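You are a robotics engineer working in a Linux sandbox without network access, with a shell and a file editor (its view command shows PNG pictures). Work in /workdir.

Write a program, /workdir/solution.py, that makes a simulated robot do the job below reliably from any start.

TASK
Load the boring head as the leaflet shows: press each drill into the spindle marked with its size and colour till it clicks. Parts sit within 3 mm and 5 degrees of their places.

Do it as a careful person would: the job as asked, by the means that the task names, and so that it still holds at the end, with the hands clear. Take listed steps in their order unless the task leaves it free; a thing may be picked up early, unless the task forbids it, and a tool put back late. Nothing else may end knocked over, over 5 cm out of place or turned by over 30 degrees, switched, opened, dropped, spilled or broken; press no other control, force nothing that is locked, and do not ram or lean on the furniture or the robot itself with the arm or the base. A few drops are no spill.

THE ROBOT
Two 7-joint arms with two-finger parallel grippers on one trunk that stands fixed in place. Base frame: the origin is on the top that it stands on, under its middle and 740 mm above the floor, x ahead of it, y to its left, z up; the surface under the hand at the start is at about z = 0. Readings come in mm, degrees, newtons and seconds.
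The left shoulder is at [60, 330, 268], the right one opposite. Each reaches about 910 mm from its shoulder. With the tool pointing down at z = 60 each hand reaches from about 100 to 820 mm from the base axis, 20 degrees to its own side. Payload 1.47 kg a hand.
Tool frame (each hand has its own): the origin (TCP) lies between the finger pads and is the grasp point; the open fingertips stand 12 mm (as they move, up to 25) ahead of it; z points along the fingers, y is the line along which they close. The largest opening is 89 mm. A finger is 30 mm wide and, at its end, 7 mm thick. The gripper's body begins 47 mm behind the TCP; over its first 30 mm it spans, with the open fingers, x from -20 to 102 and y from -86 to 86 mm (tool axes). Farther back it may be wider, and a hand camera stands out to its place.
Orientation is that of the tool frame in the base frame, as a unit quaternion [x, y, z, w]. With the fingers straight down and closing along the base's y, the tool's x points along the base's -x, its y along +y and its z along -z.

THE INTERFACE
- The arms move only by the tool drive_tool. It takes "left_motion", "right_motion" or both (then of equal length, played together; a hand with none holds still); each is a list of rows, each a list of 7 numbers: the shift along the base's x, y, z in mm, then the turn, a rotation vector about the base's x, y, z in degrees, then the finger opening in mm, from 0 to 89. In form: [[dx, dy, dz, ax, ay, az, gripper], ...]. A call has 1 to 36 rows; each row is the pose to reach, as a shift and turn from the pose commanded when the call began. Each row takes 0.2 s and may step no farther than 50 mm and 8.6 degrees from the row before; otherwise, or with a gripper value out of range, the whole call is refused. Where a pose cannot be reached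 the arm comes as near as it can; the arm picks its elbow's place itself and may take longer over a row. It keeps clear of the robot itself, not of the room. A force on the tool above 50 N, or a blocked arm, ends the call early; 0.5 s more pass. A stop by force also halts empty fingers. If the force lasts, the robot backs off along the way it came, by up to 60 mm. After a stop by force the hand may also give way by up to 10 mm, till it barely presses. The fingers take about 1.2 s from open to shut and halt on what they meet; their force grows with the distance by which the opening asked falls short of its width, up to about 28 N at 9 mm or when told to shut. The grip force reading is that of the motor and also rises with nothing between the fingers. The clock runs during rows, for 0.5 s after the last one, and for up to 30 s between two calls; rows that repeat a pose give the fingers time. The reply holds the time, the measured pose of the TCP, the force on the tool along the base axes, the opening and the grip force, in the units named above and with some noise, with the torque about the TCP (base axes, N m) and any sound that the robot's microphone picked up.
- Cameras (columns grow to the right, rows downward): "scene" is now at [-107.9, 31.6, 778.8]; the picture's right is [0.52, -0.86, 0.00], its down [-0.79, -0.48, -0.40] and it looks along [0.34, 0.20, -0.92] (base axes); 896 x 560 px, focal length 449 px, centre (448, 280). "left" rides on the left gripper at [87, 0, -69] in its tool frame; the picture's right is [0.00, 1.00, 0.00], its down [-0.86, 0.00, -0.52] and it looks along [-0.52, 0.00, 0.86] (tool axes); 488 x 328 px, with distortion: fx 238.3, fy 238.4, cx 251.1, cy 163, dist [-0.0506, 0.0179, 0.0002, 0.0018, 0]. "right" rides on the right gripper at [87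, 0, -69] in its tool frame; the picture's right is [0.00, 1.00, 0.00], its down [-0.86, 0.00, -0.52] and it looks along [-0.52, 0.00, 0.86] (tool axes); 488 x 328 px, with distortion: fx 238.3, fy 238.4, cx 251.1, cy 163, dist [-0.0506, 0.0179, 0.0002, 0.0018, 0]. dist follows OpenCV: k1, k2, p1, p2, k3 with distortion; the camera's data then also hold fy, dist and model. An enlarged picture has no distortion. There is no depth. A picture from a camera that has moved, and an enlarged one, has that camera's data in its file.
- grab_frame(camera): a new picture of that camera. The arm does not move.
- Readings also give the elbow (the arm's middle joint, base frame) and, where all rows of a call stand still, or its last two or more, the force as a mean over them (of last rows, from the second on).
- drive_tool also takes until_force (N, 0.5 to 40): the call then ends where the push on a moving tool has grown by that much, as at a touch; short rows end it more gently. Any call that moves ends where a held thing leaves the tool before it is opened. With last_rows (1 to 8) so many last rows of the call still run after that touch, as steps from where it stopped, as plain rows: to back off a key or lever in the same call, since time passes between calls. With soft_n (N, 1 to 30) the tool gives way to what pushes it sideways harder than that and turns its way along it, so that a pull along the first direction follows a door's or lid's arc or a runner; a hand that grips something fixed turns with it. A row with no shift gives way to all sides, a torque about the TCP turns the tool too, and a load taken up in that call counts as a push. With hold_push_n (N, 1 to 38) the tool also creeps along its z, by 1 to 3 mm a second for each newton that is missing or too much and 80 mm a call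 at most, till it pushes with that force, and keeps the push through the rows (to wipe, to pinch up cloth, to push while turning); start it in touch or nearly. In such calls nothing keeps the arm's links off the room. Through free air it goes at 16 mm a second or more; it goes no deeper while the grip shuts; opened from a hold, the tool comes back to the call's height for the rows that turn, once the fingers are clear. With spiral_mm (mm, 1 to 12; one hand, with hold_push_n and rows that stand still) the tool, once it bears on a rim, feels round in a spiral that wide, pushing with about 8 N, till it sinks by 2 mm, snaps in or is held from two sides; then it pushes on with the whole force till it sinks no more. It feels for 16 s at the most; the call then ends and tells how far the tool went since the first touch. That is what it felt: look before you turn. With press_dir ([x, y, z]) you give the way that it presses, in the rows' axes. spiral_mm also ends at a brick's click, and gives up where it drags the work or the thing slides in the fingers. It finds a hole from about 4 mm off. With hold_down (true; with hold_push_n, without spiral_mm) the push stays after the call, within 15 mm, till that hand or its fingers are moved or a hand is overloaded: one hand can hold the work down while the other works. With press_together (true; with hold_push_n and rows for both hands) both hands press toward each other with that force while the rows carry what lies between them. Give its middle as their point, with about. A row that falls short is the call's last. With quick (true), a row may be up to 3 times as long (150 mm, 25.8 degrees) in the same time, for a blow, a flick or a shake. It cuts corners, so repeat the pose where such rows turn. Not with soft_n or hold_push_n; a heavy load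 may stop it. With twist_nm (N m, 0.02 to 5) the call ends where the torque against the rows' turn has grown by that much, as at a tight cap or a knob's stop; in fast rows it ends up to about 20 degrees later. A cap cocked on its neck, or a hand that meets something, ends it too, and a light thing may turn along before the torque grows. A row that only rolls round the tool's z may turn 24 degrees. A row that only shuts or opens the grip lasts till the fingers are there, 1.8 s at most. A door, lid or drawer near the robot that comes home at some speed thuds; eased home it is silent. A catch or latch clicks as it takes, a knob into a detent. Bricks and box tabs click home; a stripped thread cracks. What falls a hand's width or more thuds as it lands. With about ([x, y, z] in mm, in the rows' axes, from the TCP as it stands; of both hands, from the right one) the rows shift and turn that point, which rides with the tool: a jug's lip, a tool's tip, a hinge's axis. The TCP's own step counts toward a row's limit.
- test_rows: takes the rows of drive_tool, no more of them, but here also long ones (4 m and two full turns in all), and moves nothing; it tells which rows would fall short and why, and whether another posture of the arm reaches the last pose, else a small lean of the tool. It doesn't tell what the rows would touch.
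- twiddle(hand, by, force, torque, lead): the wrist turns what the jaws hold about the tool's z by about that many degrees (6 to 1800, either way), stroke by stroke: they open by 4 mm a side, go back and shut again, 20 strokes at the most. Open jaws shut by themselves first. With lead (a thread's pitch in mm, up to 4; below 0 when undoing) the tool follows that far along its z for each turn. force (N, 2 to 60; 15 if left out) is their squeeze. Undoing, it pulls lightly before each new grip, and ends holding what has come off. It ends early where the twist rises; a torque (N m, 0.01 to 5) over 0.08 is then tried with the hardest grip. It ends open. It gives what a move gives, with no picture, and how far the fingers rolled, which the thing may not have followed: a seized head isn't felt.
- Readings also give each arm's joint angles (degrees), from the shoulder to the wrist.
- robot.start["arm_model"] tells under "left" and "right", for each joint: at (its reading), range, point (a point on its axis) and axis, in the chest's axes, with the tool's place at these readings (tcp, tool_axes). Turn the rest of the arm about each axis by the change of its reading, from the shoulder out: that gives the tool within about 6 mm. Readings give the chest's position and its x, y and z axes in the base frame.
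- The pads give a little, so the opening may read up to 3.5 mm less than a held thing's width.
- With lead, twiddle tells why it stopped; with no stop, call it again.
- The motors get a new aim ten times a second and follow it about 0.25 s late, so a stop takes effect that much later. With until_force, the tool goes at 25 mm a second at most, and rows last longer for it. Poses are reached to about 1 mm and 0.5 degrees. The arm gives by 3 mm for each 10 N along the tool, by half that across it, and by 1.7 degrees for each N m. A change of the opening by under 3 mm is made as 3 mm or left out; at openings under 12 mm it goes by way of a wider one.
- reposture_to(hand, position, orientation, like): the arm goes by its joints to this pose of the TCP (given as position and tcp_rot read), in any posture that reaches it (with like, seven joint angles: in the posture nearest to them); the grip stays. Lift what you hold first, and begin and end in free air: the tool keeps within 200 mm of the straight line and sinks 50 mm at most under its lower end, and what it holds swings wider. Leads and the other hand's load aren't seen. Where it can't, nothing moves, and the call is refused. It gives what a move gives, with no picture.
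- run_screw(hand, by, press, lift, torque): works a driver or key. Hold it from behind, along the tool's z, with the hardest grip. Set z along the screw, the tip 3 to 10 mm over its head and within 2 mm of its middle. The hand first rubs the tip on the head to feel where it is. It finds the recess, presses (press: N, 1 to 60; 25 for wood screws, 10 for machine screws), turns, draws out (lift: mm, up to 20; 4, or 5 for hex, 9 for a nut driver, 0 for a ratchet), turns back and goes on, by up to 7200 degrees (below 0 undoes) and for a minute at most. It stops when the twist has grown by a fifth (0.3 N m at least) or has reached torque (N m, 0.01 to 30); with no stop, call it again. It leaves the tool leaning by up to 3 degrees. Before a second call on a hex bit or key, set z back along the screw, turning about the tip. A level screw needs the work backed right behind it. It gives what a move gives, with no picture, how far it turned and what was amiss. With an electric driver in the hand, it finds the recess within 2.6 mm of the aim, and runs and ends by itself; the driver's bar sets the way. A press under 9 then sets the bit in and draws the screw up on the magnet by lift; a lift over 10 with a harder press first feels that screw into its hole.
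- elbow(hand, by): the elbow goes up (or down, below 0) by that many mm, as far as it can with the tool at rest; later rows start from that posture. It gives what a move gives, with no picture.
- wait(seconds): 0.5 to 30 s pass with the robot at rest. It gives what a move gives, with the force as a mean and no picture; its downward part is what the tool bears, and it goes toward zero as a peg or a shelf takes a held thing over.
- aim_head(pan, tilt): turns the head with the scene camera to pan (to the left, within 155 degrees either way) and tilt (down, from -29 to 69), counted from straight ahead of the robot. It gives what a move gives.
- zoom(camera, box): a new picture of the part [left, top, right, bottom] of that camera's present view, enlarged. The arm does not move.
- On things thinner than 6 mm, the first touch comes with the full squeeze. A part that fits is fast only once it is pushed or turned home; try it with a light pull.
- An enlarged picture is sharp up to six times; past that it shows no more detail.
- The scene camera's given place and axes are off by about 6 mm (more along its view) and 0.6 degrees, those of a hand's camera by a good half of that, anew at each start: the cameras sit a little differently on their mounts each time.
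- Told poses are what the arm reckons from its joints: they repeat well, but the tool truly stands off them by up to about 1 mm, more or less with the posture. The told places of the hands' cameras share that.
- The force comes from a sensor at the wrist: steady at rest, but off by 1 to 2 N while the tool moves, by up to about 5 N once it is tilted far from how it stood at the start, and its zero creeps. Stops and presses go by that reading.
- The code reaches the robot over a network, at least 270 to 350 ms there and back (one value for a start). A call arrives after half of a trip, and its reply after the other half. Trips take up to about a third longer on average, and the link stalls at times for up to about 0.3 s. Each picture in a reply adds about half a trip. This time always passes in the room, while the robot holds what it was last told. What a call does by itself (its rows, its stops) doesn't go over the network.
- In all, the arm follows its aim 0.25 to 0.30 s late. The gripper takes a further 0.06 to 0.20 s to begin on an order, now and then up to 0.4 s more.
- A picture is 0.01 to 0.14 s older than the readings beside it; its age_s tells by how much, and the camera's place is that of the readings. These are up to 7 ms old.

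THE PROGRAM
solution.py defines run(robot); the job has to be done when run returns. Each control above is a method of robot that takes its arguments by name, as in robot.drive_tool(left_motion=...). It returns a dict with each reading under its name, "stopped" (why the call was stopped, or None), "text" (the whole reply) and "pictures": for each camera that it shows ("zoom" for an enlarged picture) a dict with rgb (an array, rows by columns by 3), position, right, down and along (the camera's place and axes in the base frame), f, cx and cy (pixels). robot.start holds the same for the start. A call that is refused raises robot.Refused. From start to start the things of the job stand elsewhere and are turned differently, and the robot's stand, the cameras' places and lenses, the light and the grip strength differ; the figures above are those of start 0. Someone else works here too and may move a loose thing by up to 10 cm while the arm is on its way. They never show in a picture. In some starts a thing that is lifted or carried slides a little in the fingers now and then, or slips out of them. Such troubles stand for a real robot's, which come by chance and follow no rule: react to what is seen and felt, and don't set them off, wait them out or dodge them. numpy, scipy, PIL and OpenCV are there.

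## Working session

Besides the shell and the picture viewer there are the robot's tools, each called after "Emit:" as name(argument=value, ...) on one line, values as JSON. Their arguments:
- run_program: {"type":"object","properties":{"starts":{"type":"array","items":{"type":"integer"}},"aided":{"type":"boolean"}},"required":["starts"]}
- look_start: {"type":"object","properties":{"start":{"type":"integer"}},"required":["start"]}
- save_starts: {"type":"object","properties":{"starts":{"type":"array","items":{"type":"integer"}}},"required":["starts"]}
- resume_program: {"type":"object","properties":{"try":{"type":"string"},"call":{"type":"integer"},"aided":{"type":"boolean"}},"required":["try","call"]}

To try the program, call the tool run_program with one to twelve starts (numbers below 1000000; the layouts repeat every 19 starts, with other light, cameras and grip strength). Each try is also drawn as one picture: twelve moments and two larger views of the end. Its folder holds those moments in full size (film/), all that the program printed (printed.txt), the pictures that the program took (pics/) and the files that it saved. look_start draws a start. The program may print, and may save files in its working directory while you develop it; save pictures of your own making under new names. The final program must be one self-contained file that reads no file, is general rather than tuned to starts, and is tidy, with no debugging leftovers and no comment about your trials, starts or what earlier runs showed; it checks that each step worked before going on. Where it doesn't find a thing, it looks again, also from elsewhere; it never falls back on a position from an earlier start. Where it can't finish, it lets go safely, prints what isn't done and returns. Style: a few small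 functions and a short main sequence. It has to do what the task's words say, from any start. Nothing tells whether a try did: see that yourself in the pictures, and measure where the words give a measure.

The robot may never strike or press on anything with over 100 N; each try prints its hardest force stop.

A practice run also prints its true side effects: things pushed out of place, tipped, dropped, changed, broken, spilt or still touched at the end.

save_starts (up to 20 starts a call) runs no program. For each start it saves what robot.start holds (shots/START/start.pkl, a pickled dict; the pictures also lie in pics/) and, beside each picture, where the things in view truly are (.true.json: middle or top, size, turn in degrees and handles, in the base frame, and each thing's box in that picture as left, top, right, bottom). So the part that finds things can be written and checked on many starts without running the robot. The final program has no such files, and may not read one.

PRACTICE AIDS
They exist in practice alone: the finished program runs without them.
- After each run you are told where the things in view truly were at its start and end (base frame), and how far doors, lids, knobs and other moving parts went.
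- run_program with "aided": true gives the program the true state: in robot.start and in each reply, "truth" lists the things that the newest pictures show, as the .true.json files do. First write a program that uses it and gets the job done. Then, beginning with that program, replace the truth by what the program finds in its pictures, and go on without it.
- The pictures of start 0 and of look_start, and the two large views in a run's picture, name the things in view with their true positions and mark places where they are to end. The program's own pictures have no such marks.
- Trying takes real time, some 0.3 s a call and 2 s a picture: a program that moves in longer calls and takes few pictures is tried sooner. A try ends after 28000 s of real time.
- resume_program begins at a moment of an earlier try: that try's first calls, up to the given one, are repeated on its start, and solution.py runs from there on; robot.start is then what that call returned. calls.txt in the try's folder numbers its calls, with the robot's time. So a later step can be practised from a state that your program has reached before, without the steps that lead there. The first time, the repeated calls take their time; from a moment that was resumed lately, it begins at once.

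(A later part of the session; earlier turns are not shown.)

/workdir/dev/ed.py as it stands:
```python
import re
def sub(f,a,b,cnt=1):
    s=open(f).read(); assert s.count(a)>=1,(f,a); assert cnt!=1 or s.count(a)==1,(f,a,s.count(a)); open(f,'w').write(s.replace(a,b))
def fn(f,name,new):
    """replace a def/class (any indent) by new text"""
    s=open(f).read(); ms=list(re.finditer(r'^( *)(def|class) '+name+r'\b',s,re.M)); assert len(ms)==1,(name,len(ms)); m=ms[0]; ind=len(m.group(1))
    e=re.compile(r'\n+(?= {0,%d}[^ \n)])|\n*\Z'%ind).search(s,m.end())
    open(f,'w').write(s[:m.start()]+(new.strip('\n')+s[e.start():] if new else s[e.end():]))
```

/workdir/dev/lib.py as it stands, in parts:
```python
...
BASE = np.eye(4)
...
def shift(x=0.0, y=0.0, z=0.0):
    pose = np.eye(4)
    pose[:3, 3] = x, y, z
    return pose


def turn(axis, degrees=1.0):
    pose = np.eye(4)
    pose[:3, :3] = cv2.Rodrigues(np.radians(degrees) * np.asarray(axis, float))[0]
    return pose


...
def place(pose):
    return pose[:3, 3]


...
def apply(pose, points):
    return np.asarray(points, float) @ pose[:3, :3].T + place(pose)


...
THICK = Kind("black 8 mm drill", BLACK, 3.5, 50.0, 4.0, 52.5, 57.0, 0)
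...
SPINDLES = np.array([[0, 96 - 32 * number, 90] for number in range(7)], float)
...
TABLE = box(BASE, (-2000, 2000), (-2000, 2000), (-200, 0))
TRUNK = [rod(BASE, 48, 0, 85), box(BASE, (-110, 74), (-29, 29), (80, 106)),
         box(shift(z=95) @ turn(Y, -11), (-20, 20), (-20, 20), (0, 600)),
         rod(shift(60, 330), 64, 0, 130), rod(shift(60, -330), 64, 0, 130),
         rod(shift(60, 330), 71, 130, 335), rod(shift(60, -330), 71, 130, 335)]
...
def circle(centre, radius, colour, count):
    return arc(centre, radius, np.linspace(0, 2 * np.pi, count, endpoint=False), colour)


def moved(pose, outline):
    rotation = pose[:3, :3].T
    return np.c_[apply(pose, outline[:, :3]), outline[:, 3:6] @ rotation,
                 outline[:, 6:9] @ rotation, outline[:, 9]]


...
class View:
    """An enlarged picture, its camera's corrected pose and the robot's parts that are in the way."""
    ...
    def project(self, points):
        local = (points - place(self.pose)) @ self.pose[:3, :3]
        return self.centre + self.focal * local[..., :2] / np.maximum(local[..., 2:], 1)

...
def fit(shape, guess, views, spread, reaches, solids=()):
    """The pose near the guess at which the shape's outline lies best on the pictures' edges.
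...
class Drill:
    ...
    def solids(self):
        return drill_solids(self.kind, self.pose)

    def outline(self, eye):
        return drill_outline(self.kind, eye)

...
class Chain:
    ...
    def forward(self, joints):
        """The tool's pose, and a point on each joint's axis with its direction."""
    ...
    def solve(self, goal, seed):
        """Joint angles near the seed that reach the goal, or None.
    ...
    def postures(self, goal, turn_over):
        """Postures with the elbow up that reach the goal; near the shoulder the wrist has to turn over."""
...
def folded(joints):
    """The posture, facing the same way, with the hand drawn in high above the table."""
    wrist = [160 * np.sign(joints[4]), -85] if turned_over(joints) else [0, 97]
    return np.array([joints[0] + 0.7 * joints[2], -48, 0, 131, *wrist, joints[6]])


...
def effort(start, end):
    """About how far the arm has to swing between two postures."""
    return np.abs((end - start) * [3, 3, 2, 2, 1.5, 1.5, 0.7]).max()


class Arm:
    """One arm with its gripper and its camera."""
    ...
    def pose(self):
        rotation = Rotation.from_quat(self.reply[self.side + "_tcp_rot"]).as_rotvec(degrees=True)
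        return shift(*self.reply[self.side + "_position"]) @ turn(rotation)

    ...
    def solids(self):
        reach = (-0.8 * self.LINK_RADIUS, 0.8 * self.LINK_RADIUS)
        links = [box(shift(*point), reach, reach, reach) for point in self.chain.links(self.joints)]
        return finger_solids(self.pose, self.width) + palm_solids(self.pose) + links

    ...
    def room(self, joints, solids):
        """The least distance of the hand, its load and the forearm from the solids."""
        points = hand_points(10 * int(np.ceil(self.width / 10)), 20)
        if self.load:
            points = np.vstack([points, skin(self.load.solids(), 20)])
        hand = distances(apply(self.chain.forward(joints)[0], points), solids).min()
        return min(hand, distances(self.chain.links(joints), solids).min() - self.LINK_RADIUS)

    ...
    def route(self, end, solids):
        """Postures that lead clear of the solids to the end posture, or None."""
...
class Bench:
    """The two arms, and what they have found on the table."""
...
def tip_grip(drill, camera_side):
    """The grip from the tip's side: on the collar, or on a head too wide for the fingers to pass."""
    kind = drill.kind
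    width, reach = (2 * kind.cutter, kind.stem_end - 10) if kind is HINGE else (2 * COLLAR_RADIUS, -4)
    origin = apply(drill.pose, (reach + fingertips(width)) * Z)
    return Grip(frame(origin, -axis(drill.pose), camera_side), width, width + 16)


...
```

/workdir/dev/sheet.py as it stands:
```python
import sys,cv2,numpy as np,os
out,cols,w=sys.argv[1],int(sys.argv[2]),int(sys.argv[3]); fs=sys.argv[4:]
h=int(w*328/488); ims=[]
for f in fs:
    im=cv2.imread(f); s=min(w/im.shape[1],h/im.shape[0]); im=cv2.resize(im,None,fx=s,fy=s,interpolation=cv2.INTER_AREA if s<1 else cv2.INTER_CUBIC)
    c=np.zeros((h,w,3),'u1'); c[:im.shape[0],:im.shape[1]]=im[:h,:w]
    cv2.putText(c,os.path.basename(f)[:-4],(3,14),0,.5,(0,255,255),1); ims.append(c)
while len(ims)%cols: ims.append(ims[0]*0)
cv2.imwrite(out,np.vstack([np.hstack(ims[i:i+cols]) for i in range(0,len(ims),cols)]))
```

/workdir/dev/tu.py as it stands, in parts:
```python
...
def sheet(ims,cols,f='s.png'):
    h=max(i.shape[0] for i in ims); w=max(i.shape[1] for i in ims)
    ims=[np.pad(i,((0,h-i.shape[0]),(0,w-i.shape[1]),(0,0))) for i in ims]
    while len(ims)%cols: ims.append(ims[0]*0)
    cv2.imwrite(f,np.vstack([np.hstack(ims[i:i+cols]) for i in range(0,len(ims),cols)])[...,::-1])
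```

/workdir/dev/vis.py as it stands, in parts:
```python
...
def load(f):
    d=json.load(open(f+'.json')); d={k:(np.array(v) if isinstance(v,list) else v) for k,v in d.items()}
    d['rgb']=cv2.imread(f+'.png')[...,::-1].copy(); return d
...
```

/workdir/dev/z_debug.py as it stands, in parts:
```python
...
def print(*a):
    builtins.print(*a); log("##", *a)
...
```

```bash
cd /workdir; grep -v '^     push\|pic \|^wide\|seen' runs/019_start70/log.txt | cut -c1-250 | sed 's/\. / /g; s/  */ /g; s/the force on the tool changed by as much as was asked//' | sed -n '14,75p'
```

```text
 go right 133.2 [ 561 -503.3 154.7] 2 [ -7 24 -23 100 28 71 -131]
 t 135.0 right [ 567.2 -504.6 157.9] F [-4.2, 1.7, 2.7] w 88.5 {'err': 83.6} STOP ['stopped in row 3 (right hand): the force on the tool passed its limit at 68 N (the readings are from after the stop)']
 go right 136.7 [ 565.8 -536.7 157.2] 1 [ -10 32 -23 86 24 81 -158]
 t 138.4 right [ 565.7 -536.2 155.7] F [0.5, 1.0, 0.1] w 87.1 {'err': 102.9} STOP ['stopped in row 2 (right hand): the force on the tool passed its limit at 64 N (the readings are from after the stop)']
 go right 140.6 [ 560.2 -478.8 154.9] 1 [ -23 13 0 115 26 52 -100]
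 t 142.4 right [ 584.2 -493.3 154.5] F [-0.2, 0.3, 0.6] w 88.8 {'err': 61.9} STOP ['stopped in row 3 (right hand): the force on the tool passed its limit at 105 N (the readings are from after the stop)']
 go right 144.3 [ 571.9 -457 155.4] 1 [-16 8 -2 124 26 37 -67]
 t 146.3 right [ 594.4 -500.1 153 ] F [-0.3, 0.8, 0.8] w 88.8 {'err': 41.8} STOP ['stopped in row 4 (right hand): the force on the tool passed its limit at 53 N (the readings are from after the stop)']
 go right 156.8 [190.6 -90.9 181.8] 2 [ 95 -59 -25 169 -42 60 68]
 go right 167.4 [ 195.2 -206.1 175.9] 1 [ 68 -70 -22 170 -22 79 34]
 go right 178.0 [ 288.7 -437.6 329.2] 1 [ 10 -70 -23 149 -22 79 -2]
 go left 186.9 [ 141.3 -122.3 209.9] 2 [ 56 32 37 82 160 -72 155]
 TEST left hand would fall short: row 1, 2, 3, 4, 5, 6 (row 1: the arm would meet the other arm; short by 25.0 mm and 0.0 degrees; another posture of the arm reaches the last pose)
 go left 189.0 [ 142.1 -122.7 210 ] 1 [ 56 33 39 82 159 -72 126]
pick left black 8 mm drill [ 141.6 -124.3 39.6] 20.0 36.0 tilt 0 room 6.2
 confirm black 8 mm drill [ 1.4 -0.5 0 -0 0 -0 ] 0.81
 took left 19.6 20.0
## Spindle 1: the left hand found no way to the spindle.
 REFUSED left [ 39 48 75 83 134 -84 144.] [ 76 -48 0 131 53 0 148.] [211 -31 697.]
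 REFUSED left [ 53 -0 42 107 94 -42 147.] [ 76 -48 0 131 53 0 148.] [211 -31 697.]
 go left 219.1 [300.1 2.1 139.3] 3 [ 85 41 -24 88 -12 107 151]
 t 228.2 left [300.2 1.4 26.9] F [0.3, 0.3, 0.8] w 19.6 {'until_force': 4, 'err': 1.2} STOP ['stopped in row 33 (left hand): ']
put down [299.8 19.5 16.6]
 go left 236.7 [288.3 438.2 328.6] 1 [ 10 -71 -23 149 -22 79 -2]
leaflet [455.5 29 132.3] 3.8
 go right 258.0 [287.1 42.5 151.3] 1 [ 38 -6 26 139 -25 40 84]
 go right 266.8 [ 288.3 -437.5 329 ] 1 [ 10 -70 -23 149 -22 79 -2]
 go left 275.8 [195 -99.2 211.1] 2 [ 48 31 39 85 160 -71 149]
pick left black 8 mm drill [196.3 -98.7 40.4] 20.0 36.0 tilt 0 room 6.9
 confirm black 8 mm drill [ 1.5 -1.4 0 0 0 -0 ] 0.82
 took left 19.6 20.0
## Spindle 1: the left hand found no way to the spindle.
 REFUSED left [ 48 30 39 83 160 -74 148.] [ 69 -48 0 131 53 0 130.] [257 -9 697.]
 t 302.3 left [257.3 -8.7 697.5] F [0.1, 0.1, 0.3] w 19.6 {'off': 126.0} []
 REFUSED left [ 83 -40 -13 103 170 -19 4.] [ 48 38 25 98 -119 32 122.] [ 347 -327 139.]
 REFUSED left [ 83 -40 -13 103 170 -19 4.] [ 66 -1 6 101 25 7 63.] [ 285 -285 580.]
 REFUSED left [ 60 -1 12 101 26 6 62.] [ 48 38 25 98 -119 32 122.] [ 347 -327 139.]
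 REFUSED left [ 60 -1 12 101 26 6 62.] [ 54 18 19 100 -47 19 92.] [ 295 -334 321.]
 REFUSED left [ 62 8 9 100 -8 13 76.] [ 54 18 19 100 -47 19 92.] [ 295 -334 321.]
 go left 323.2 [ 367.1 -327.5 139 ] 3 [ 46 40 26 96 -120 31 120]
put down [ 380.5 -341.1 17.1]
 go left 344.4 [288.2 438.1 328.8] 3 [ 10 -70 -23 149 -22 79 -2]
leaflet [455.7 29.1 132.3] 3.8
 go right 365.6 [ 378.6 -277.2 151.8] 1 [ -6 -36 25 166 0 34 47]
 go right 377.2 [299.8 37.9 179 ] 1 [ 29 -3 28 128 2 54 146]
pick right black 8 mm drill [299.8 10.6 9.9] 10.0 22.0 tilt 0 room 38.2
 confirm black 8 mm drill [ 0 -1.1 0.3 -0.4 -0 -0 ] 0.92
 took right 10.1 10.0
 go right 398.3 [230.3 -72.9 294.3] 1 [ 35 -62 -1 165 44 56 -74]
 go left 406.6 [160.1 31.2 371.1] 3 [114 -48 -26 130 157 -49 96]
 confirm black 8 mm drill [-0.3 -0.1 0.7 0.6 0.4 0 ] 0.78
 took left 19.6 20.0
 go right 423.9 [ 288.5 -437.3 328.9] 1 [ 10 -70 -23 149 -22 79 -2]
## Spindle 1: the left hand found no way to the spindle.
## Spindle 1: there is no place to lay down the black 8 mm drill.
## Spindle 1: there is no place to lay down the black 8 mm drill.
## Spindle 1: there is no place to lay down the black 8 mm drill.
## Spindle 1: there is no place to lay down the black 8 mm drill.
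## Spindle 1: there is no place to lay down the black 8 mm drill.
## Spindle 1: there is no place to lay down the black 8 mm drill.
## Spindle 1: there is no place to lay down the black 8 mm drill.
## At the end, there is no place to lay down the black 8 mm drill.
```

```bash
cd /workdir; dev/lg 019_start63 'Spindle 7' 8 60 1 | grep -v seen; grep -h '^leaflet' runs/019*/log.txt | uniq | head -30 | tr '\n' ';'
```

```text
 t 633.6 left [220 76.5 120.3] F [-2.0, 1.5, 9.4] w 19.5 {'err': 4.1} ['heard: snap']
 pushed True 2.8 [-1.7 6.6 19.4]
 go left 645.6 [288.1 438.2 328.7] 1 [ 10 -71 -24 149 -22 79 -2]
 go right 653.2 [ 269.5 -227.7 164.2] 1 [ 16 -44 26 162 -1 65 109]
pick right black 35 mm borer [ 274.1 -283.7 12.2] 79.0 89 tilt 20 room 5.1
 confirm black 35 mm borer [-0 -0.3 0.2 0.2 0 -0 ] 1.08
 took right 80.3 79.0
 t 666.2 right [ 284.7 -276.3 49.2] F [2.5, 0.6, 1.7] w 48.3 {'err': 1.2} STOP ['stopped in row 6 (right hand): the held thing left the tool']
## Spindle 7: the black 35 mm borer slipped out of the right hand.
 go right 672.8 [ 412.5 -255.2 131 ] 1 [ 0 -3 25 138 -25 61 131]
 t 679.0 right [ 412.2 -255 48.2] F [0.3, 0.3, 0.7] w 11.2 {'until_force': 4, 'err': 29.8} STOP ['stopped in row 19 (right hand): the force on the tool changed by as much as was asked']
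put down [ 400.4 -259.9 37.4]
 go right 686.6 [ 288.1 -437.8 328.5] 1 [ 10 -70 -23 149 -22 79 -2]
leaflet [509.9 93.1 132.3] 1.3
 go right 707.4 [ 267.3 -130.4 164.6] 1 [ 29 -28 26 153 -7 61 116]
block [ 239.3 -165.8 0 ] -3.1 [(0.99961996, 1.0), (1.0, 0.9596774193548387)]
 go right 717.8 [ 411.5 -247.7 154.5] 1 [ 21 -16 2 149 -26 48 100]
 go right 727.5 [ 340 -281.6 177.4] 1 [ 38 -39 -26 156 -19 61 26]
pick right black 35 mm borer [ 367.1 -281.4 11.4] 10.0 22.0 tilt 0 room 38.1
 confirm black 35 mm borer [ 0 -0.3 0.4 0.1 0 -0 ] 1.04
 took right 9.9 10.0
 t 739.2 right [ 340.5 -281.1 52.6] F [1.0, -0.2, 0.0] w 0.0 {'err': 0.4} STOP ['stopped in row 6 (right hand): the held thing left the tool']
## Spindle 7: the black 35 mm borer slipped out of the right hand.
 go right 747.8 [ 289.9 -436.8 328.7] 1 [ 10 -70 -23 149 -22 79 -1]
leaflet [509.3 92.8 132.3] 1.4
 go right 764.3 [ 362.5 -236.9 154.7] 1 [ 39 -41 -22 168 -37 37 47]
 go right 772.4 [ 332.7 -281.9 178.2] 1 [ 34 -40 -23 157 -17 61 23]
pick right black 35 mm borer [ 364.2 -281.7 11.9] 10.0 22.0 tilt 0 room 30.9
 confirm black 35 mm borer [-0 -0.4 0.1 -0.3 0 -0 ] 1.01
 took right 9.9 10.0
 t 790.3 right [ 309 -104.9 170.3] F [1.0, 0.2, 0.5] w 0.0 {'off': 36.0} STOP ['stopped (right hand): the held thing left the tool']
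## Spindle 7: the black 35 mm borer slipped out of the right hand.
 go right 796.9 [ 288.7 -437.6 328.9] 1 [ 10 -70 -23 149 -22 79 -1]
leaflet [509.3 92.9 132.3] 1.3
 go left 816.9 [570.4 405.8 152.7] 1 [ -7 14 -1 113 0 54 82]
 t 818.8 left [613.3 406.1 153 ] F [0.6, -0.1, -0.3] w 89.0 {'err': 46.8} STOP ['stopped in row 3 (left hand): the force on the tool passed its limit at 88 N (the readings are from after the stop)']
 go left 825.2 [622.9 455.4 137.7] 2 [ -47 28 23 106 44 54 -115]
 go left 836.5 [269.7 240.3 220.4] 2 [ 23 -52 0 158 0 73 -37]
 go left 844.0 [289.1 438.2 328.6] 1 [ 10 -70 -23 149 -22 79 -2]
 go right 852.4 [231.3 163.8 220 ] 2 [ 74 8 4 111 -23 59 90]
 go right 861.1 [ 288.6 -437.7 328.3] 1 [ 10 -70 -23 149 -22 79 -1]
 go left 864.2 [574.1 452 150.9] 1 [-12 16 -1 110 0 54 46]
 t 866.2 left [622.7 424.5 151.4] F [-1.5, -0.4, 0.4] w 89.0 {'err': 34.0} STOP ['stopped in row 4 (left hand): the force on the tool passed its limit at 77 N (the readings are from after the stop)']
 go left 874.0 [288.8 437.6 328.7] 1 [ 10 -70 -23 149 -22 79 -2]
 go right 875.8 [ 232.2 -284.2 235.7] 1 [ 15 -66 0 161 0 85 15]
 go right 885.5 [366.6 -34.5 239.7] 1 [ 22 -20 26 138 -9 47 53]
 go right 897.2 [116.3 15.6 240.4] 1 [ 62 -27 27 140 -9 64 91]
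 go right 911.2 [ 288.6 -438.1 328.2] 1 [ 10 -70 -24 149 -22 80 -2]
 go left 912.9 [366.6 296.3 241.6] 1 [ 8 -51 0 161 -3 50 9]
 go left 929.7 [247.9 211.9 216.4] 1 [ 53 -38 -25 148 -4 84 -144]
 go left 940.5 [288.5 438 328.5] 1 [ 10 -70 -23 149 -22 79 -2]
 go right 944.0 [358.1 -2.7 149.5] 1 [ 28 -6 25 141 -24 34 71]
 go right 952.7 [ 288.9 -438.1 328.8] 1 [ 12 -71 -24 149 -24 80 0]
 go left 954.7 [202 516.9 238.2] 1 [-19 -56 -25 154 -21 81 -30]
 go left 963.3 [267.6 337.3 211.3] 1 [ -2 -58 0 162 0 76 -2]
 go left 972.2 [151.3 194.2 238.2] 1 [ 12 -80 25 160 25 98 -10]
 go left 981.4 [288.4 438.3 328.6] 1 [ 10 -70 -24 149 -22 80 -2]
 go right 983.9 [ 7.4 -119.5 236.6] 1 [ 69 -61 25 156 22 84 19]
 go right 993.4 [ 115.7 -505.6 236.9] 1 [-34 -72 -24 159 -23 91 17]
 go right 1001.7 [ 452.6 -384.7 240.2] 1 [-26 -24 24 141 -9 51 62]
 go right 1012.5 [ 606.2 -353.1 151.4] 1 [ 26 15 -24 117 -17 42 75]
## Spindle 7: no black 35 mm borer was found.
 go right 1021.2 [ 288.8 -437.6 328.4] 1 [ 10 -71 -23 149 -22 79 -1]
leaflet [509.4 92.9 132.3] 1.3
 go left 1040.1 [570.2 405.9 152.4] 1 [ -7 13 -1 113 1 54 81]
 t 1042.1 left [613.7 405.5 153.1] F [-2.1, 0.4, 0.9] w 89.0 {'err': 46.4} STOP ['stopped in row 3 (left hand): the force on the tool passed its limit at 92 N (the readings are from after the stop)']
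 go left 1048.5 [622.6 455.6 138.1] 2 [ -47 28 23 106 44 54 -115]
leaflet [490.7 138.  132.3] -3.7;leaflet [486.1 135.4 132.3] -3.3;leaflet [486.2 135.4 132.3] -3.3;leaflet [597.7 110.2 132.3] -8.0;leaflet [598.8 111.7 132.3] -7.9;leaflet [599.  111.7 132.3] -7.9;leaflet [488.3  26.4 132.3] -10.8;leaflet [488.2  21.9 132.3] -10.9;leaflet [509.5  93.6 132.3] 1.3;leaflet [509.8  93.1 132.3] 1.3;leaflet [509.9  93.1 132.3] 1.3;leaflet [509.3  92.8 132.3] 1.4;leaflet [509.3  92.9 132.3] 1.3;leaflet [509.4  92.9 132.3] 1.3;leaflet [509.3  93.  132.3] 1.3;leaflet [509.6  92.9 132.3] 1.3;leaflet [509.2  92.9 132.3] 1.3;leaflet [509.6  92.9 132.3] 1.3;leaflet [509.4  93.  132.3] 1.3;leaflet [479.1 138.3 132.3] 2.4;leaflet [478.9 133.6 132.3] 2.3;leaflet [479.3 133.6 132.3] 2.4;leaflet [426.9 102.6 132.3] -11.0;leaflet [432.9 108.3 132.3] -11.1;leaflet [431.8 108.8 132.3] -11.6;leaflet [429.1 109.  132.3] -12.5;leaflet [601.4  28.1 132.3] 2.0;leaflet [597.8  25.2 132.3] 1.9;leaflet [467.9  24.7 132.3] 3.8;leaflet [455.5  29.  132.3] 3.8;
```

```bash
cd /workdir/dev; cat > mock.py <<'E'
import pickle,sys
import lib
from lib import *
lib.log=lambda *a:print(*a); lib.trace=lambda *a:None; lib.snap=lambda *a:None; lib.yaw=lambda T:round(np.degrees(np.arctan2(T[1,0],T[0,0])),1)
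np.set_printoptions(precision=1,suppress=True,linewidth=200)
class R:
    Refused=KeyError
    start=pickle.load(open('../shots/0/start.pkl','rb'))
def setj(arm,j,w=20):
    j=np.array(j,float); T=arm.chain.forward(j)[0]; s=arm.side
    arm.reply={s+'_joint angles':j,s+'_position':place(T),s+'_tcp_rot':Rotation.from_matrix(T[:3,:3]).as_quat(),s+'_grip_width':w}; arm.aim=T
def world(head,block,leaf):
    b=Bench(R); b.head=shift(*head); b.block=shift(*block[:2])@turn(Z,block[2]); b.leaflet=shift(*leaf[:2])@turn(Z,leaf[2])@shift(-67.4)
    setj(b.left,Arm.PARKED); setj(b.right,Arm.PARKED); return b
E
cat > t9.py <<'E'
from mock import *
import time
b=world((170,140),(170,-150,0),(455.5,29,3.8)); a=b.left
seated=Drill(THICK,b.head@shift(*(SPINDLES[0]+10*Z)))
a.load=Drill(THICK,inv(tip_grip(seated,Y).pose)@seated.pose)
S=[TABLE,*TRUNK,*b.solids(),*b.right.solids()]
def why(s,e):
    path=np.linspace(s,e,3+int(effort(s,e)/7)); P=np.array([place(a.chain.forward(j)[0]) for j in path]); ch=np.linspace(P[0],P[-1],30)
    print('   ',s.round(),e.round(),P[-1].round(),'stray',norm(P[:,None]-ch,axis=2).min(1).max().round(),'sink',(ch[:,2].min()-P[:,2].min()).round(),'room',a.room(s,S).round(),min(a.room(j,S) for j in path).round(),a.room(e,S).round())
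for j in ([48,30,39,83,160,-74,148],[114,-28,-46,130,157,-29,96]):
  setj(a,j)
  for side in (-1,1):
    g=tip_grip(seated,side*Y).pose
    for e in a.chain.postures(shift(z=110)@g,True):
        t=time.time(); print(side,e,a.room(e,S),a.chain.solve(g,e) is not None,a.route(e,S) is not None,time.time()-t)
  s=a.joints; why(s,e); why(s,folded(s)); why(folded(s),folded(e)); why(folded(e),e)
E
python3 t9.py
```

```text
1 [ 94.9 -44.8 -27.6 149.4 160.  -72.9  -9.4] 7.514545269946083 True True 0.3844566345214844
1 [115.6 -55.1 -34.3 151.4 152.  -79.8   9.7] 7.493442482656974 True True 0.42921996116638184
    [ 48.  30.  39.  83. 160. -74. 148.] [116. -55. -34. 151. 152. -80.  10.] [170. 236. 231.] stray 104.0 sink 0.0 room 82.0 -6.0 7.0
    [ 48.  30.  39.  83. 160. -74. 148.] [ 75. -48.   0. 131. 160. -85. 148.] [175. 233. 380.] stray 59.0 sink 0.0 room 82.0 50.0 50.0
    [ 75. -48.   0. 131. 160. -85. 148.] [ 92. -48.   0. 131. 160. -85.  10.] [143. 205. 380.] stray 2.0 sink 0.0 room 50.0 50.0 65.0
    [ 92. -48.   0. 131. 160. -85.  10.] [116. -55. -34. 151. 152. -80.  10.] [170. 236. 231.] stray 16.0 sink 0.0 room 65.0 7.0 7.0
1 [ 94.9 -44.8 -27.6 149.4 160.  -72.9  -9.4] 7.514545269946083 True True 0.07227325439453125
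1 [115.6 -55.1 -34.3 151.4 152.  -79.8   9.7] 7.493442482656974 True True 0.19220471382141113
    [114. -28. -46. 130. 157. -29.  96.] [116. -55. -34. 151. 152. -80.  10.] [170. 236. 231.] stray 28.0 sink 2.0 room 95.0 0.0 7.0
    [114. -28. -46. 130. 157. -29.  96.] [ 82. -48.   0. 131. 160. -85.  96.] [163. 221. 380.] stray 6.0 sink 0.0 room 95.0 54.0 54.0
    [ 82. -48.   0. 131. 160. -85.  96.] [ 92. -48.   0. 131. 160. -85.  10.] [143. 205. 380.] stray 1.0 sink 0.0 room 54.0 54.0 65.0
    [ 92. -48.   0. 131. 160. -85.  10.] [116. -55. -34. 151. 152. -80.  10.] [170. 236. 231.] stray 16.0 sink 0.0 room 65.0 7.0 7.0
```

```bash
cd /workdir; for s in 64 66 67; do grep -v '^     push\|^wide\|seen\|REFUSED' runs/019_start$s/log.txt | grep -B11 'did not go' | cut -c1-420 | sed 's/\. / /g; s/  */ /g; s/the force on the tool changed by as much as was asked//'; done; dev/lg 019_start61 'no place to meet' 7 0; dev/lg 019_start62 'no place to meet' 7 0;  grep -B5 'not where' runs/019_start6[16]/log.txt -h | cut -c1-200
```

```text
 go right 791.1 [270.3 -32.1 215.9] 1 [ 46 -37 0 162 46 36 -78]
 go left 794.7 [199.2 95.2 315 ] 1 [ 69 -82 -25 168 -2 54 -124]
 confirm black 35 mm borer [-0.2 -0.1 1 -0.4 -0.2 -0 ] 0.64
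 pic 28
 took left 34.0 35.0
 go right 810.9 [ 288.2 -439 329.1] 1 [ 10 -71 -23 149 -22 79 -1]
 go left 814.2 [221.1 193.9 264.5] 1 [ 77 -62 -23 152 -21 89 -24]
 confirm black 35 mm borer [ 0.5 0.2 1 -0.2 -0.8 0 ] 0.87
 pic 29
 t 820.3 left [220.2 192.7 164.8] F [-0.5, -0.4, 0.6] w 34.0 {'until_force': 6, 'err': 11.2} STOP ['stopped in row 13 (left hand): ']
 insert 6 left over [-0.2 -0.6 11.2] [-0.5, -0.4, 0.6]
## Spindle 7: the black 35 mm borer did not go into its spindle.
 go right 648.1 [270.7 -93.7 252.6] 2 [ 52 -58 -25 168 25 42 -72]
 go left 651.5 [200.2 11.4 331.4] 1 [ 84 -62 -25 161 -6 37 -113]
 confirm red 15 mm borer [-0.4 2.2 -1.9 0.2 -1.8 0 ] 0.96
 pic 23
 took left 19.5 20.0
 go right 667.8 [ 288.4 -438.2 328.4] 1 [ 10 -70 -23 149 -22 79 -2]
 go left 670.9 [270.3 125.4 231.5] 1 [ 72 -39 -23 148 -15 70 -31]
 confirm red 15 mm borer [-0 -0.3 -0.6 0 -1.8 0 ] 0.79
 pic 24
 t 676.4 left [270.3 125 133.5] F [0.7, 0.3, -0.6] w 19.5 {'until_force': 6, 'err': 12.0} STOP ['stopped in row 12 (left hand): ']
 insert 5 left over [-0 0.5 12 ] [0.7, 0.3, -0.6]
## Spindle 6: the red 15 mm borer did not go into its spindle.
--
 go right 866.5 [269.5 -30.5 215.6] 2 [ 46 -36 0 161 46 37 102]
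 go left 870.0 [200.1 94 315.8] 1 [ 69 -82 -25 168 -2 54 -123]
 confirm black 35 mm borer [-0.2 0.7 0.1 -1.1 -1.4 -0 ] 0.68
 pic 32
 took left 33.9 35.0
 go right 886.2 [ 288.8 -438.1 328.5] 1 [ 10 -70 -23 149 -22 79 -2]
 go left 889.4 [269.7 93.2 265 ] 1 [ 77 -34 -23 139 -13 74 -29]
 confirm black 35 mm borer [ 0.5 -0.5 0.5 -0.3 -0.7 -0 ] 0.94
 pic 33
 t 895.2 left [269.9 93 165.9] F [1.2, -1.1, -4.0] w 33.9 {'until_force': 6, 'err': 11.4} STOP ['stopped in row 13 (left hand): ']
 insert 6 left over [-0.1 -0.4 11.4] [1.2, -1.1, -4.0]
## Spindle 7: the black 35 mm borer did not go into its spindle.
 go right 591.7 [269.6 -32 215.5] 1 [ 44 -37 0 162 49 37 -82]
 go left 595.4 [199.7 94.2 316.1] 1 [ 69 -82 -25 168 -2 54 -123]
 confirm black 35 mm borer [ 0.3 -0.2 2.5 -1.1 2.5 0 ] 0.66
 pic 25
 took left 34.0 35.0
 go right 611.2 [ 288.2 -438.4 328.9] 1 [ 10 -71 -24 149 -22 79 -2]
 go left 614.2 [321.1 42.7 264.6] 1 [ 72 -19 -22 128 -7 69 -36]
 confirm black 35 mm borer [ 0.2 0.6 1.8 0.3 -0 0 ] 0.93
 pic 26
 t 620.0 left [319.8 43.7 164.7] F [0.3, -0.6, -3.9] w 34.0 {'until_force': 6, 'err': 11.5} STOP ['stopped in row 13 (left hand): ']
 insert 6 left over [ 0.1 -0.2 11.5] [0.3, -0.6, -3.9]
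## Spindle 7: the black 35 mm borer did not go into its spindle.
 t 544.0 left [320.5 271.5 121 ] F [-2.9, 1.8, 12.9] w 19.5 {'err': 6.7} ['heard: snap']
 pushed True 3.1 [-6 2.9 18.9]
 go left 552.6 [288.5 438.2 329.4] 1 [ 10 -70 -23 149 -22 79 -1]
 go right 558.1 [231.2 116.5 179.9] 1 [ 63 5 6 120 -1 56 94]
pick right red 15 mm borer [255.7 105.7 12.7] 10.0 22.0 tilt 0 room 12.8
 confirm red 15 mm borer [ 0 0.7 -0.1 0.5 -0 0 ] 1.0
 took right 10.0 10.0
## Spindle 6: the hands found no place to meet.
 seen red 5 mm drill 1.0 [149.9 159.8 10.3] [-0.1 -1 0 ] True
 go right 382.8 [238.5 55.8 159.2] 1 [ 64 -14 2 151 -4 23 9]
 seen black 35 mm borer 0.98 [281.1 45.1 20 ] [ 1 -0 0.1] True
 go right 398.4 [155.2 193.1 178.9] 2 [ 77 14 3 107 -1 58 -1]
pick right red 5 mm drill [150.9 166.2 10.3] 10.0 22.0 tilt 0 room 27.4
 confirm red 5 mm drill [-0 0.2 -0.3 -0 -0 0 ] 0.98
 took right 9.6 10.0
## Spindle 4: the hands found no place to meet.
    go left 697.5 [288.7 437.9 329. ] 1 [ 10 -70 -23 149 -22  79  -1]
    go right 716.8 [ 214.9 -211.7  156. ] 1 [ 38 -31 -24 157  12  78  38]
pick right black 35 mm borer [ 135.7 -176.    11. ] 20.0 32.0 tilt 35 room 5.0
  confirm black 35 mm borer [ 0.  -0.3 -0.1 -1.7  0.   0. ] 0.52
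    pic 25
## Spindle 7: the black 35 mm borer is not where it was expected.
--
    go left 462.1 [289.3 438.2 329. ] 1 [ 10 -70 -23 149 -22  79  -1]
    go right 466.5 [239.9 -42.1 178.8] 1 [ 32 -24  24 147  12  56 -32]
pick right black 5 mm drill [233.9 -74.7  13.2] 5.0 17.0 tilt 0 room 10.5
  confirm black 5 mm drill [ 0.  -3.7  2.1  4.8  0.   0. ] 0.51
    pic 15
## Spindle 3: the black 5 mm drill is not where it was expected.
```

```bash
cd /workdir; python3 dev/sheet.py /tmp/s.png 3 488 runs/019_start61/c025.jpg runs/019_start66/c015.jpg runs/019_start64/c027.jpg runs/019_start64/c028.jpg runs/019_start64/c029.jpg runs/019_start66/c024.jpg; ls runs/019_start63/pics | wc -l; grep -n 'zoom\|grab' runs/019_start63/calls.txt | awk '$2>795 && $2<960' | tr '\n' ' '; ls runs/019_start63/pics | head -8; grep -A30 'slipped out' runs/019_start63/log.txt | grep 'wide\|seen' | tail -6 | cut -c1-400; dev/lg 019_start66 'not where' 30 8 | grep 'seen\|pick\|##\|put'
```

```text
682
381:381 798.5 s grab_frame 382:382 799.1 s zoom 385:385 817.2 s zoom 389:389 825.5 s zoom 391:391 827.7 s zoom 394:394 836.8 s zoom 396:396 839.0 s zoom 401:401 852.7 s zoom 403:403 854.9 s zoom 406:406 864.5 s zoom 408:408 866.5 s zoom 411:411 876.1 s zoom 413:413 878.3 s zoom 415:415 885.9 s zoom 417:417 888.0 s zoom 419:419 897.5 s zoom 421:421 899.7 s zoom 424:424 913.3 s zoom 426:426 915.5 s zoom 428:428 930.0 s zoom 430:430 932.2 s zoom 433:433 944.3 s zoom 435:435 947.3 s zoom 438:438 955.0 s zoom 440:440 957.2 s zoom 000_left.json
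000_left.png
000_right.json
000_right.png
000_scene.json
000_scene.png
005_zoom.json
005_zoom.png
wide [('black 35 ', 0.68, [616.0, 362.0, 10.0]), ('black 35 ', 0.66, [219.0, 256.0, 79.0]), ('black 5 m', 0.57, [244.0, 112.0, 78.0]), ('red 5 mm ', 0.55, [596.0, 395.0, 11.0])]
wide []
wide []
wide [('black 35 ', 0.59, [244.0, 111.0, 81.0])]
wide [('black 5 m', 0.64, [235.0, 265.0, 72.0]), ('black 8 m', 0.61, [370.0, -33.0, 7.0])]
wide [('black 5 m', 0.61, [192.0, 290.0, 12.0])]
pick right red 5 mm drill [240.9 19.4 11.9] 20.0 32.0 tilt 0 room 3.0
put down [ 340.2 -239.7 11.6]
 seen red 5 mm drill 1.0 [ 335.2 -243.8 10.3] [-0.7 -0.7 0 ] True
pick right red 5 mm drill [ 339.8 -239.2 10.2] 10.0 22.0 tilt 0 room 32.1
pick right black 5 mm drill [233.9 -74.7 13.2] 5.0 17.0 tilt 0 room 10.5
## Spindle 3: the black 5 mm drill is not where it was expected.
 seen red 15 mm borer 1.0 [ 261.4 -120.7 11.7] [ 0.8 0.7 -0 ] True
 seen black 5 mm drill 0.91 [229.4 -80.8 11.4] [-0 -1 0.] True
pick right black 5 mm drill [229.7 -74.3 11.4] 10.0 16.0 tilt 0 room 2.4
```

View /tmp/s.png

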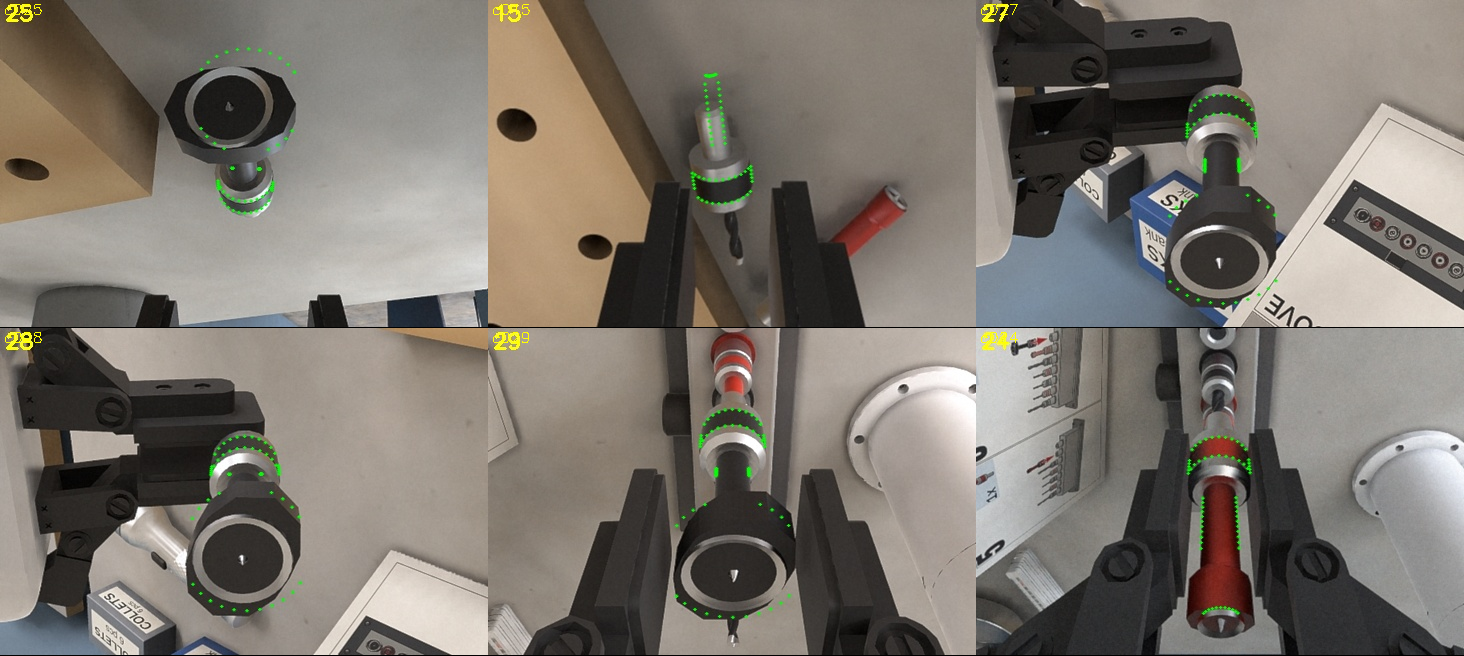

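```bash
cd /workdir; head -32 runs/019_start66/log.txt | grep 'seen\|wide\|go' | cut -c1-420; grep 'seen black 35' runs/019_start61/log.txt; cat runs/019_start63/pics/005_zoom.json | head -c 600; cd dev; cat > rd.py <<'E'
from mock import *
import json,glob,os
def pic(f):
    d=json.load(open(f[:-4]+'.json')); d['rgb']=cv2.imread(f)[...,::-1].copy(); return d
class Run:
    def __init__(s,name):
        s.dir=glob.glob(f'/workdir/runs/{name}*')[0]
        s.files={int(os.path.basename(f).split('_')[0]):f for f in glob.glob(s.dir+'/pics/*_zoom.png')}
        s.ns=sorted(s.files); s.cor={}
        s.t={int(l.split()[0]):float(l.split()[1]) for l in open(s.dir+'/calls.txt') if l[0].isdigit()}
        for side,ns in (('left',s.ns[:2]),('right',s.ns[2:4])):
            a=Arm(R,side); vs=[View(pic(s.files[n]),BASE,[]) for n in ns]; pose=vs[0].pose@inv(a.mount)
            seen=fit(finger_outline,pose,vs,[4,4,4,.4,.4,.4],(9,5,3,1.5,.8,.4))
            s.cor[side]=inv(vs[0].pose)@pose@inv(seen)@vs[0].pose; s.mount=a.mount
    def view(s,n,side=None): return View(pic(s.files[n]),s.cor.get(side,BASE),[])
    def after(s,t,k=1): return [n for n in s.ns if s.t[n]>t][:k]
def draw(v,ds,name=None):
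    im=v.picture['rgb'].copy()
    for d in ds:
        for u in v.project(moved(d.pose,d.outline(apply(inv(d.pose),place(v.pose))))[:,:3]):
            cv2.circle(im,tuple(int(round(a*8)) for a in np.clip(u,-999,3000)),6,(0,255,0),-1,cv2.LINE_AA,3)
    if name: cv2.imwrite(name,im[...,::-1])
    return im
E
python3 - <<'E'
from rd import *
r=Run('019_start63'); print(r.after(796,1),r.after(885,2),r.after(944,2))
E
cd ..; p=runs/019_start63/pics; python3 dev/sheet.py /tmp/s.png 3 488 $p/382_zoom.png $p/415_zoom.png $p/433_zoom.png
```

```text
    go left 6.3 [288.7 437.8 328.2] 1 [ 10 -70 -23 149 -22  79  -1]
    go right 11.1 [ 288.6 -437.7  328.3] 1 [ 10 -70 -23 149 -22  79  -1]
    go left 34.6 [252.6 230.5 225.9] 1 [ 39 -77   2 171 -12  71  42]
    go left 45.5 [288.8 438.1 328.8] 1 [ 10 -70 -23 149 -22  79  -1]
    go right 48.4 [135.1 -46.3 164.9] 1 [ 62 -36  27 160  -6  51  87]
wide [('red 15 mm', 1.0, [253.0, -128.0, 11.0]), ('black 35 ', 0.99, [144.0, 36.0, 9.0]), ('red 5 mm ', 0.99, [243.0, -31.0, 11.0]), ('red 5 mm ', 0.98, [240.0, 18.0, 12.0]), ('black 5 m', 0.93, [217.0, -71.0, 40.0]), ('black 5 m', 0.92, [228.0, -75.0, 12.0]), ('black 8 m', 0.9, [178.0, -31.0, 40.0]), ('black 8 m', 0.82, [128.0, -64.0, 40.0]), ('black 8 m', 0.76, [227.0, -135.0, 8.0]), ('black 35 ', 0.57, [573.0, -33
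    go right 59.5 [247.7 -75.9 152.9] 1 [ 61 -32   2 162 -25  43  80]
  seen red 15 mm borer 1.0 [ 261.6 -120.8   10.2] [ 0.8  0.6 -0. ] True
  seen red 5 mm drill 0.98 [247.9 -34.5  11. ] [ 0.7 -0.7 -0. ] True
  seen red 5 mm drill 0.88 [236.8  14.6  10.4] [-0.6 -0.8 -0.1] False
  seen black 5 mm drill 0.86 [229.3 -80.8  10.2] [-0. -1.  0.] True
    go right 70.6 [119.7  81.1 152.7] 1 [ 66  -4  24 136 -24  50 106]
  seen black 35 mm borer 1.11 [130.4  35.7  12.5] [-1.  -0.   0.2] True
  seen black 8 mm drill 0.87 [127.2 -65.1  54.8] [-0.  0.  1.] False
  seen black 8 mm drill 0.71 [177.5 -31.4  54.5] [-0.  0.  1.] True
    go right 80.0 [222.4  57.6 153.5] 1 [ 74  -6   1 139 -27  45  94]
  seen red 5 mm drill 1.0 [248.1 -34.7  11.7] [ 0.7 -0.7  0. ] True
  seen red 5 mm drill 1.0 [237.2  14.3  11.1] [-0.6 -0.8 -0.1] True
  seen red 15 mm borer 0.98 [ 261.7 -121.1   10.9] [ 0.8  0.7 -0. ] False
  seen black 8 mm drill 0.89 [177.4 -31.4  55. ] [-0.  0.  1.] False
  seen black 35 mm borer 0.75 [231.3 -86.1  11.4] [ 0. -1.  0.] False
  seen black 35 mm borer 0.73 [131.   35.8  13.1] [-1.   0.   0.1] False
    go right 91.9 [203.3 -32.2 182.3] 1 [ 73 -29   2 154 -24  51  89]
  seen red 15 mm borer 1.0 [ 261.8 -120.9   11.4] [ 0.8  0.7 -0. ] True
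  seen red 5 mm drill 1.0 [248.2 -34.7  11.8] [ 0.7 -0.7  0. ] True
  seen red 5 mm drill 0.98 [237.1  14.2  11.5] [-0.6 -0.8 -0.1] True
  seen black 35 mm borer 0.97 [130.4  35.6  13.1] [-1.  -0.   0.2] False
  seen black 8 mm drill 0.9 [127.5 -65.   54.8] [-0.  0.  1.] False
  seen black 8 mm drill 0.83 [177.4 -31.3  54.8] [-0. -0.  1.] True
  seen black 35 mm borer 0.89 [ 148.  -180.2   12.7] [ 0.9 -0.4  0.1] True
  seen black 35 mm borer 0.81 [ 146.6 -180.1    9.1] [ 0.9 -0.5  0.1] True
  seen black 35 mm borer 0.91 [ 146.2 -180.7   11.2] [ 0.9 -0.4  0. ] True
  seen black 35 mm borer 0.9 [ 146.2 -180.8   11. ] [ 0.9 -0.4  0. ] True
  seen black 35 mm borer 0.91 [ 369.6 -265.9    8.5] [ 0.7 -0.7  0.1] True
{"position": [347.1, 436.6, 422.3], "right": [0.0051, -1.0, -0.0006], "down": [-0.9804, -0.0052, 0.1972], "along": [-0.1972, -0.0004, -0.9804], "f": 517.5, "cx": 512.1, "cy": -45.4, "age_s": 0.076}Traceback (most recent call last):
  File "<stdin>", line 2, in <module>
  File "/workdir/dev/rd.py", line 16, in after
    def after(s,t,k=1): return [n for n in s.ns if s.t[n]>t][:k]
                                                   ~~~^^^
KeyError: 1010
[ WARN:0@0.019] global loadsave.cpp:275 findDecoder imread_('runs/019_start63/pics/415_zoom.png'): can't open/read file: check file path/integrity
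Traceback (most recent call last):
  File "/workdir/dev/sheet.py", line 5, in <module>
    im=cv2.imread(f); s=min(w/im.shape[1],h/im.shape[0]); im=cv2.resize(im,None,fx=s,fy=s,interpolation=cv2.INTER_AREA if s<1 else cv2.INTER_CUBIC)
                              ^^^^^^^^
AttributeError: 'NoneType' object has no attribute 'shape'
```

View /tmp/s.png

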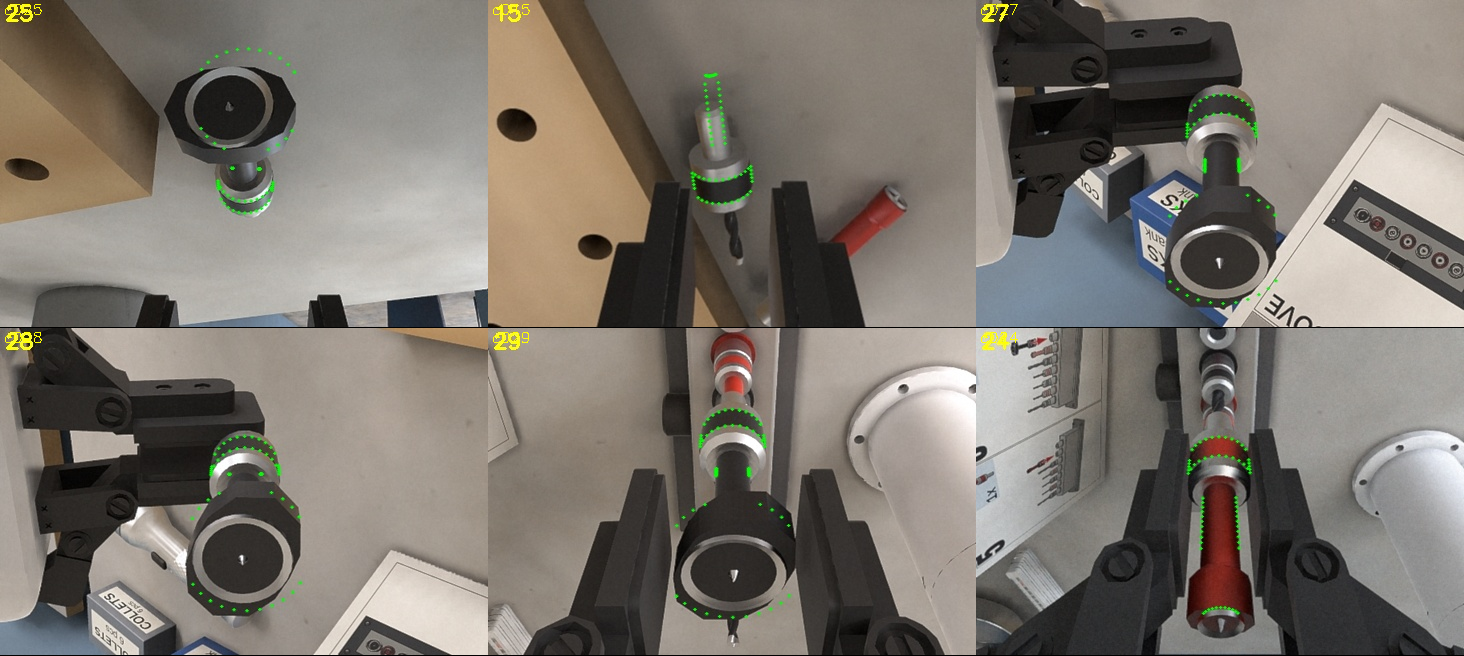

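```bash
cd /workdir/dev; head -12 ../runs/019_start63/calls.txt; ls ../runs/019_start63/pics/*zoom.png | sed 's/.*\///; s/_zoom.png//' | head -8 | tr '\n' ' '; tail -3 ../runs/019_start63/calls.txt; ls ../runs/019_start63/pics/*zoom.png | wc -l; grep -c zoom ../runs/019_start63/calls.txt
python3 - <<'E'
from ed import *
sub('rd.py',"s.t={int(l.split()[0]):float(l.split()[1]) for l in open(s.dir+'/calls.txt') if l[0].isdigit()}","s.t=dict(zip(s.ns,[float(l.split()[1]) for l in open(s.dir+'/calls.txt') if l[0].isdigit() and 'zoom' in l]))")
from rd import *
r=Run('019_start63'); ns=r.after(796,1)+r.after(885,1)+r.after(944,1); print(ns)
os.system('python3 sheet.py /tmp/s.png 3 600 '+' '.join(r.files[n] for n in ns))
E
```

```text
1 2.0 s drive_tool
2 3.8 s drive_tool
3 7.7 s reposture_to
4 8.0 s zoom
5 8.5 s zoom
6 12.7 s reposture_to
7 13.0 s zoom
8 13.6 s zoom
9 15.3 s aim_head
10 15.6 s grab_frame
11 16.2 s zoom
12 36.8 s reposture_to
005 006 008 010 013 016 018 022 1007 2475.0 s drive_tool
1008 2475.4 s zoom
1009 2482.7 s reposture_to
327
327
[425, 459, 478]
```

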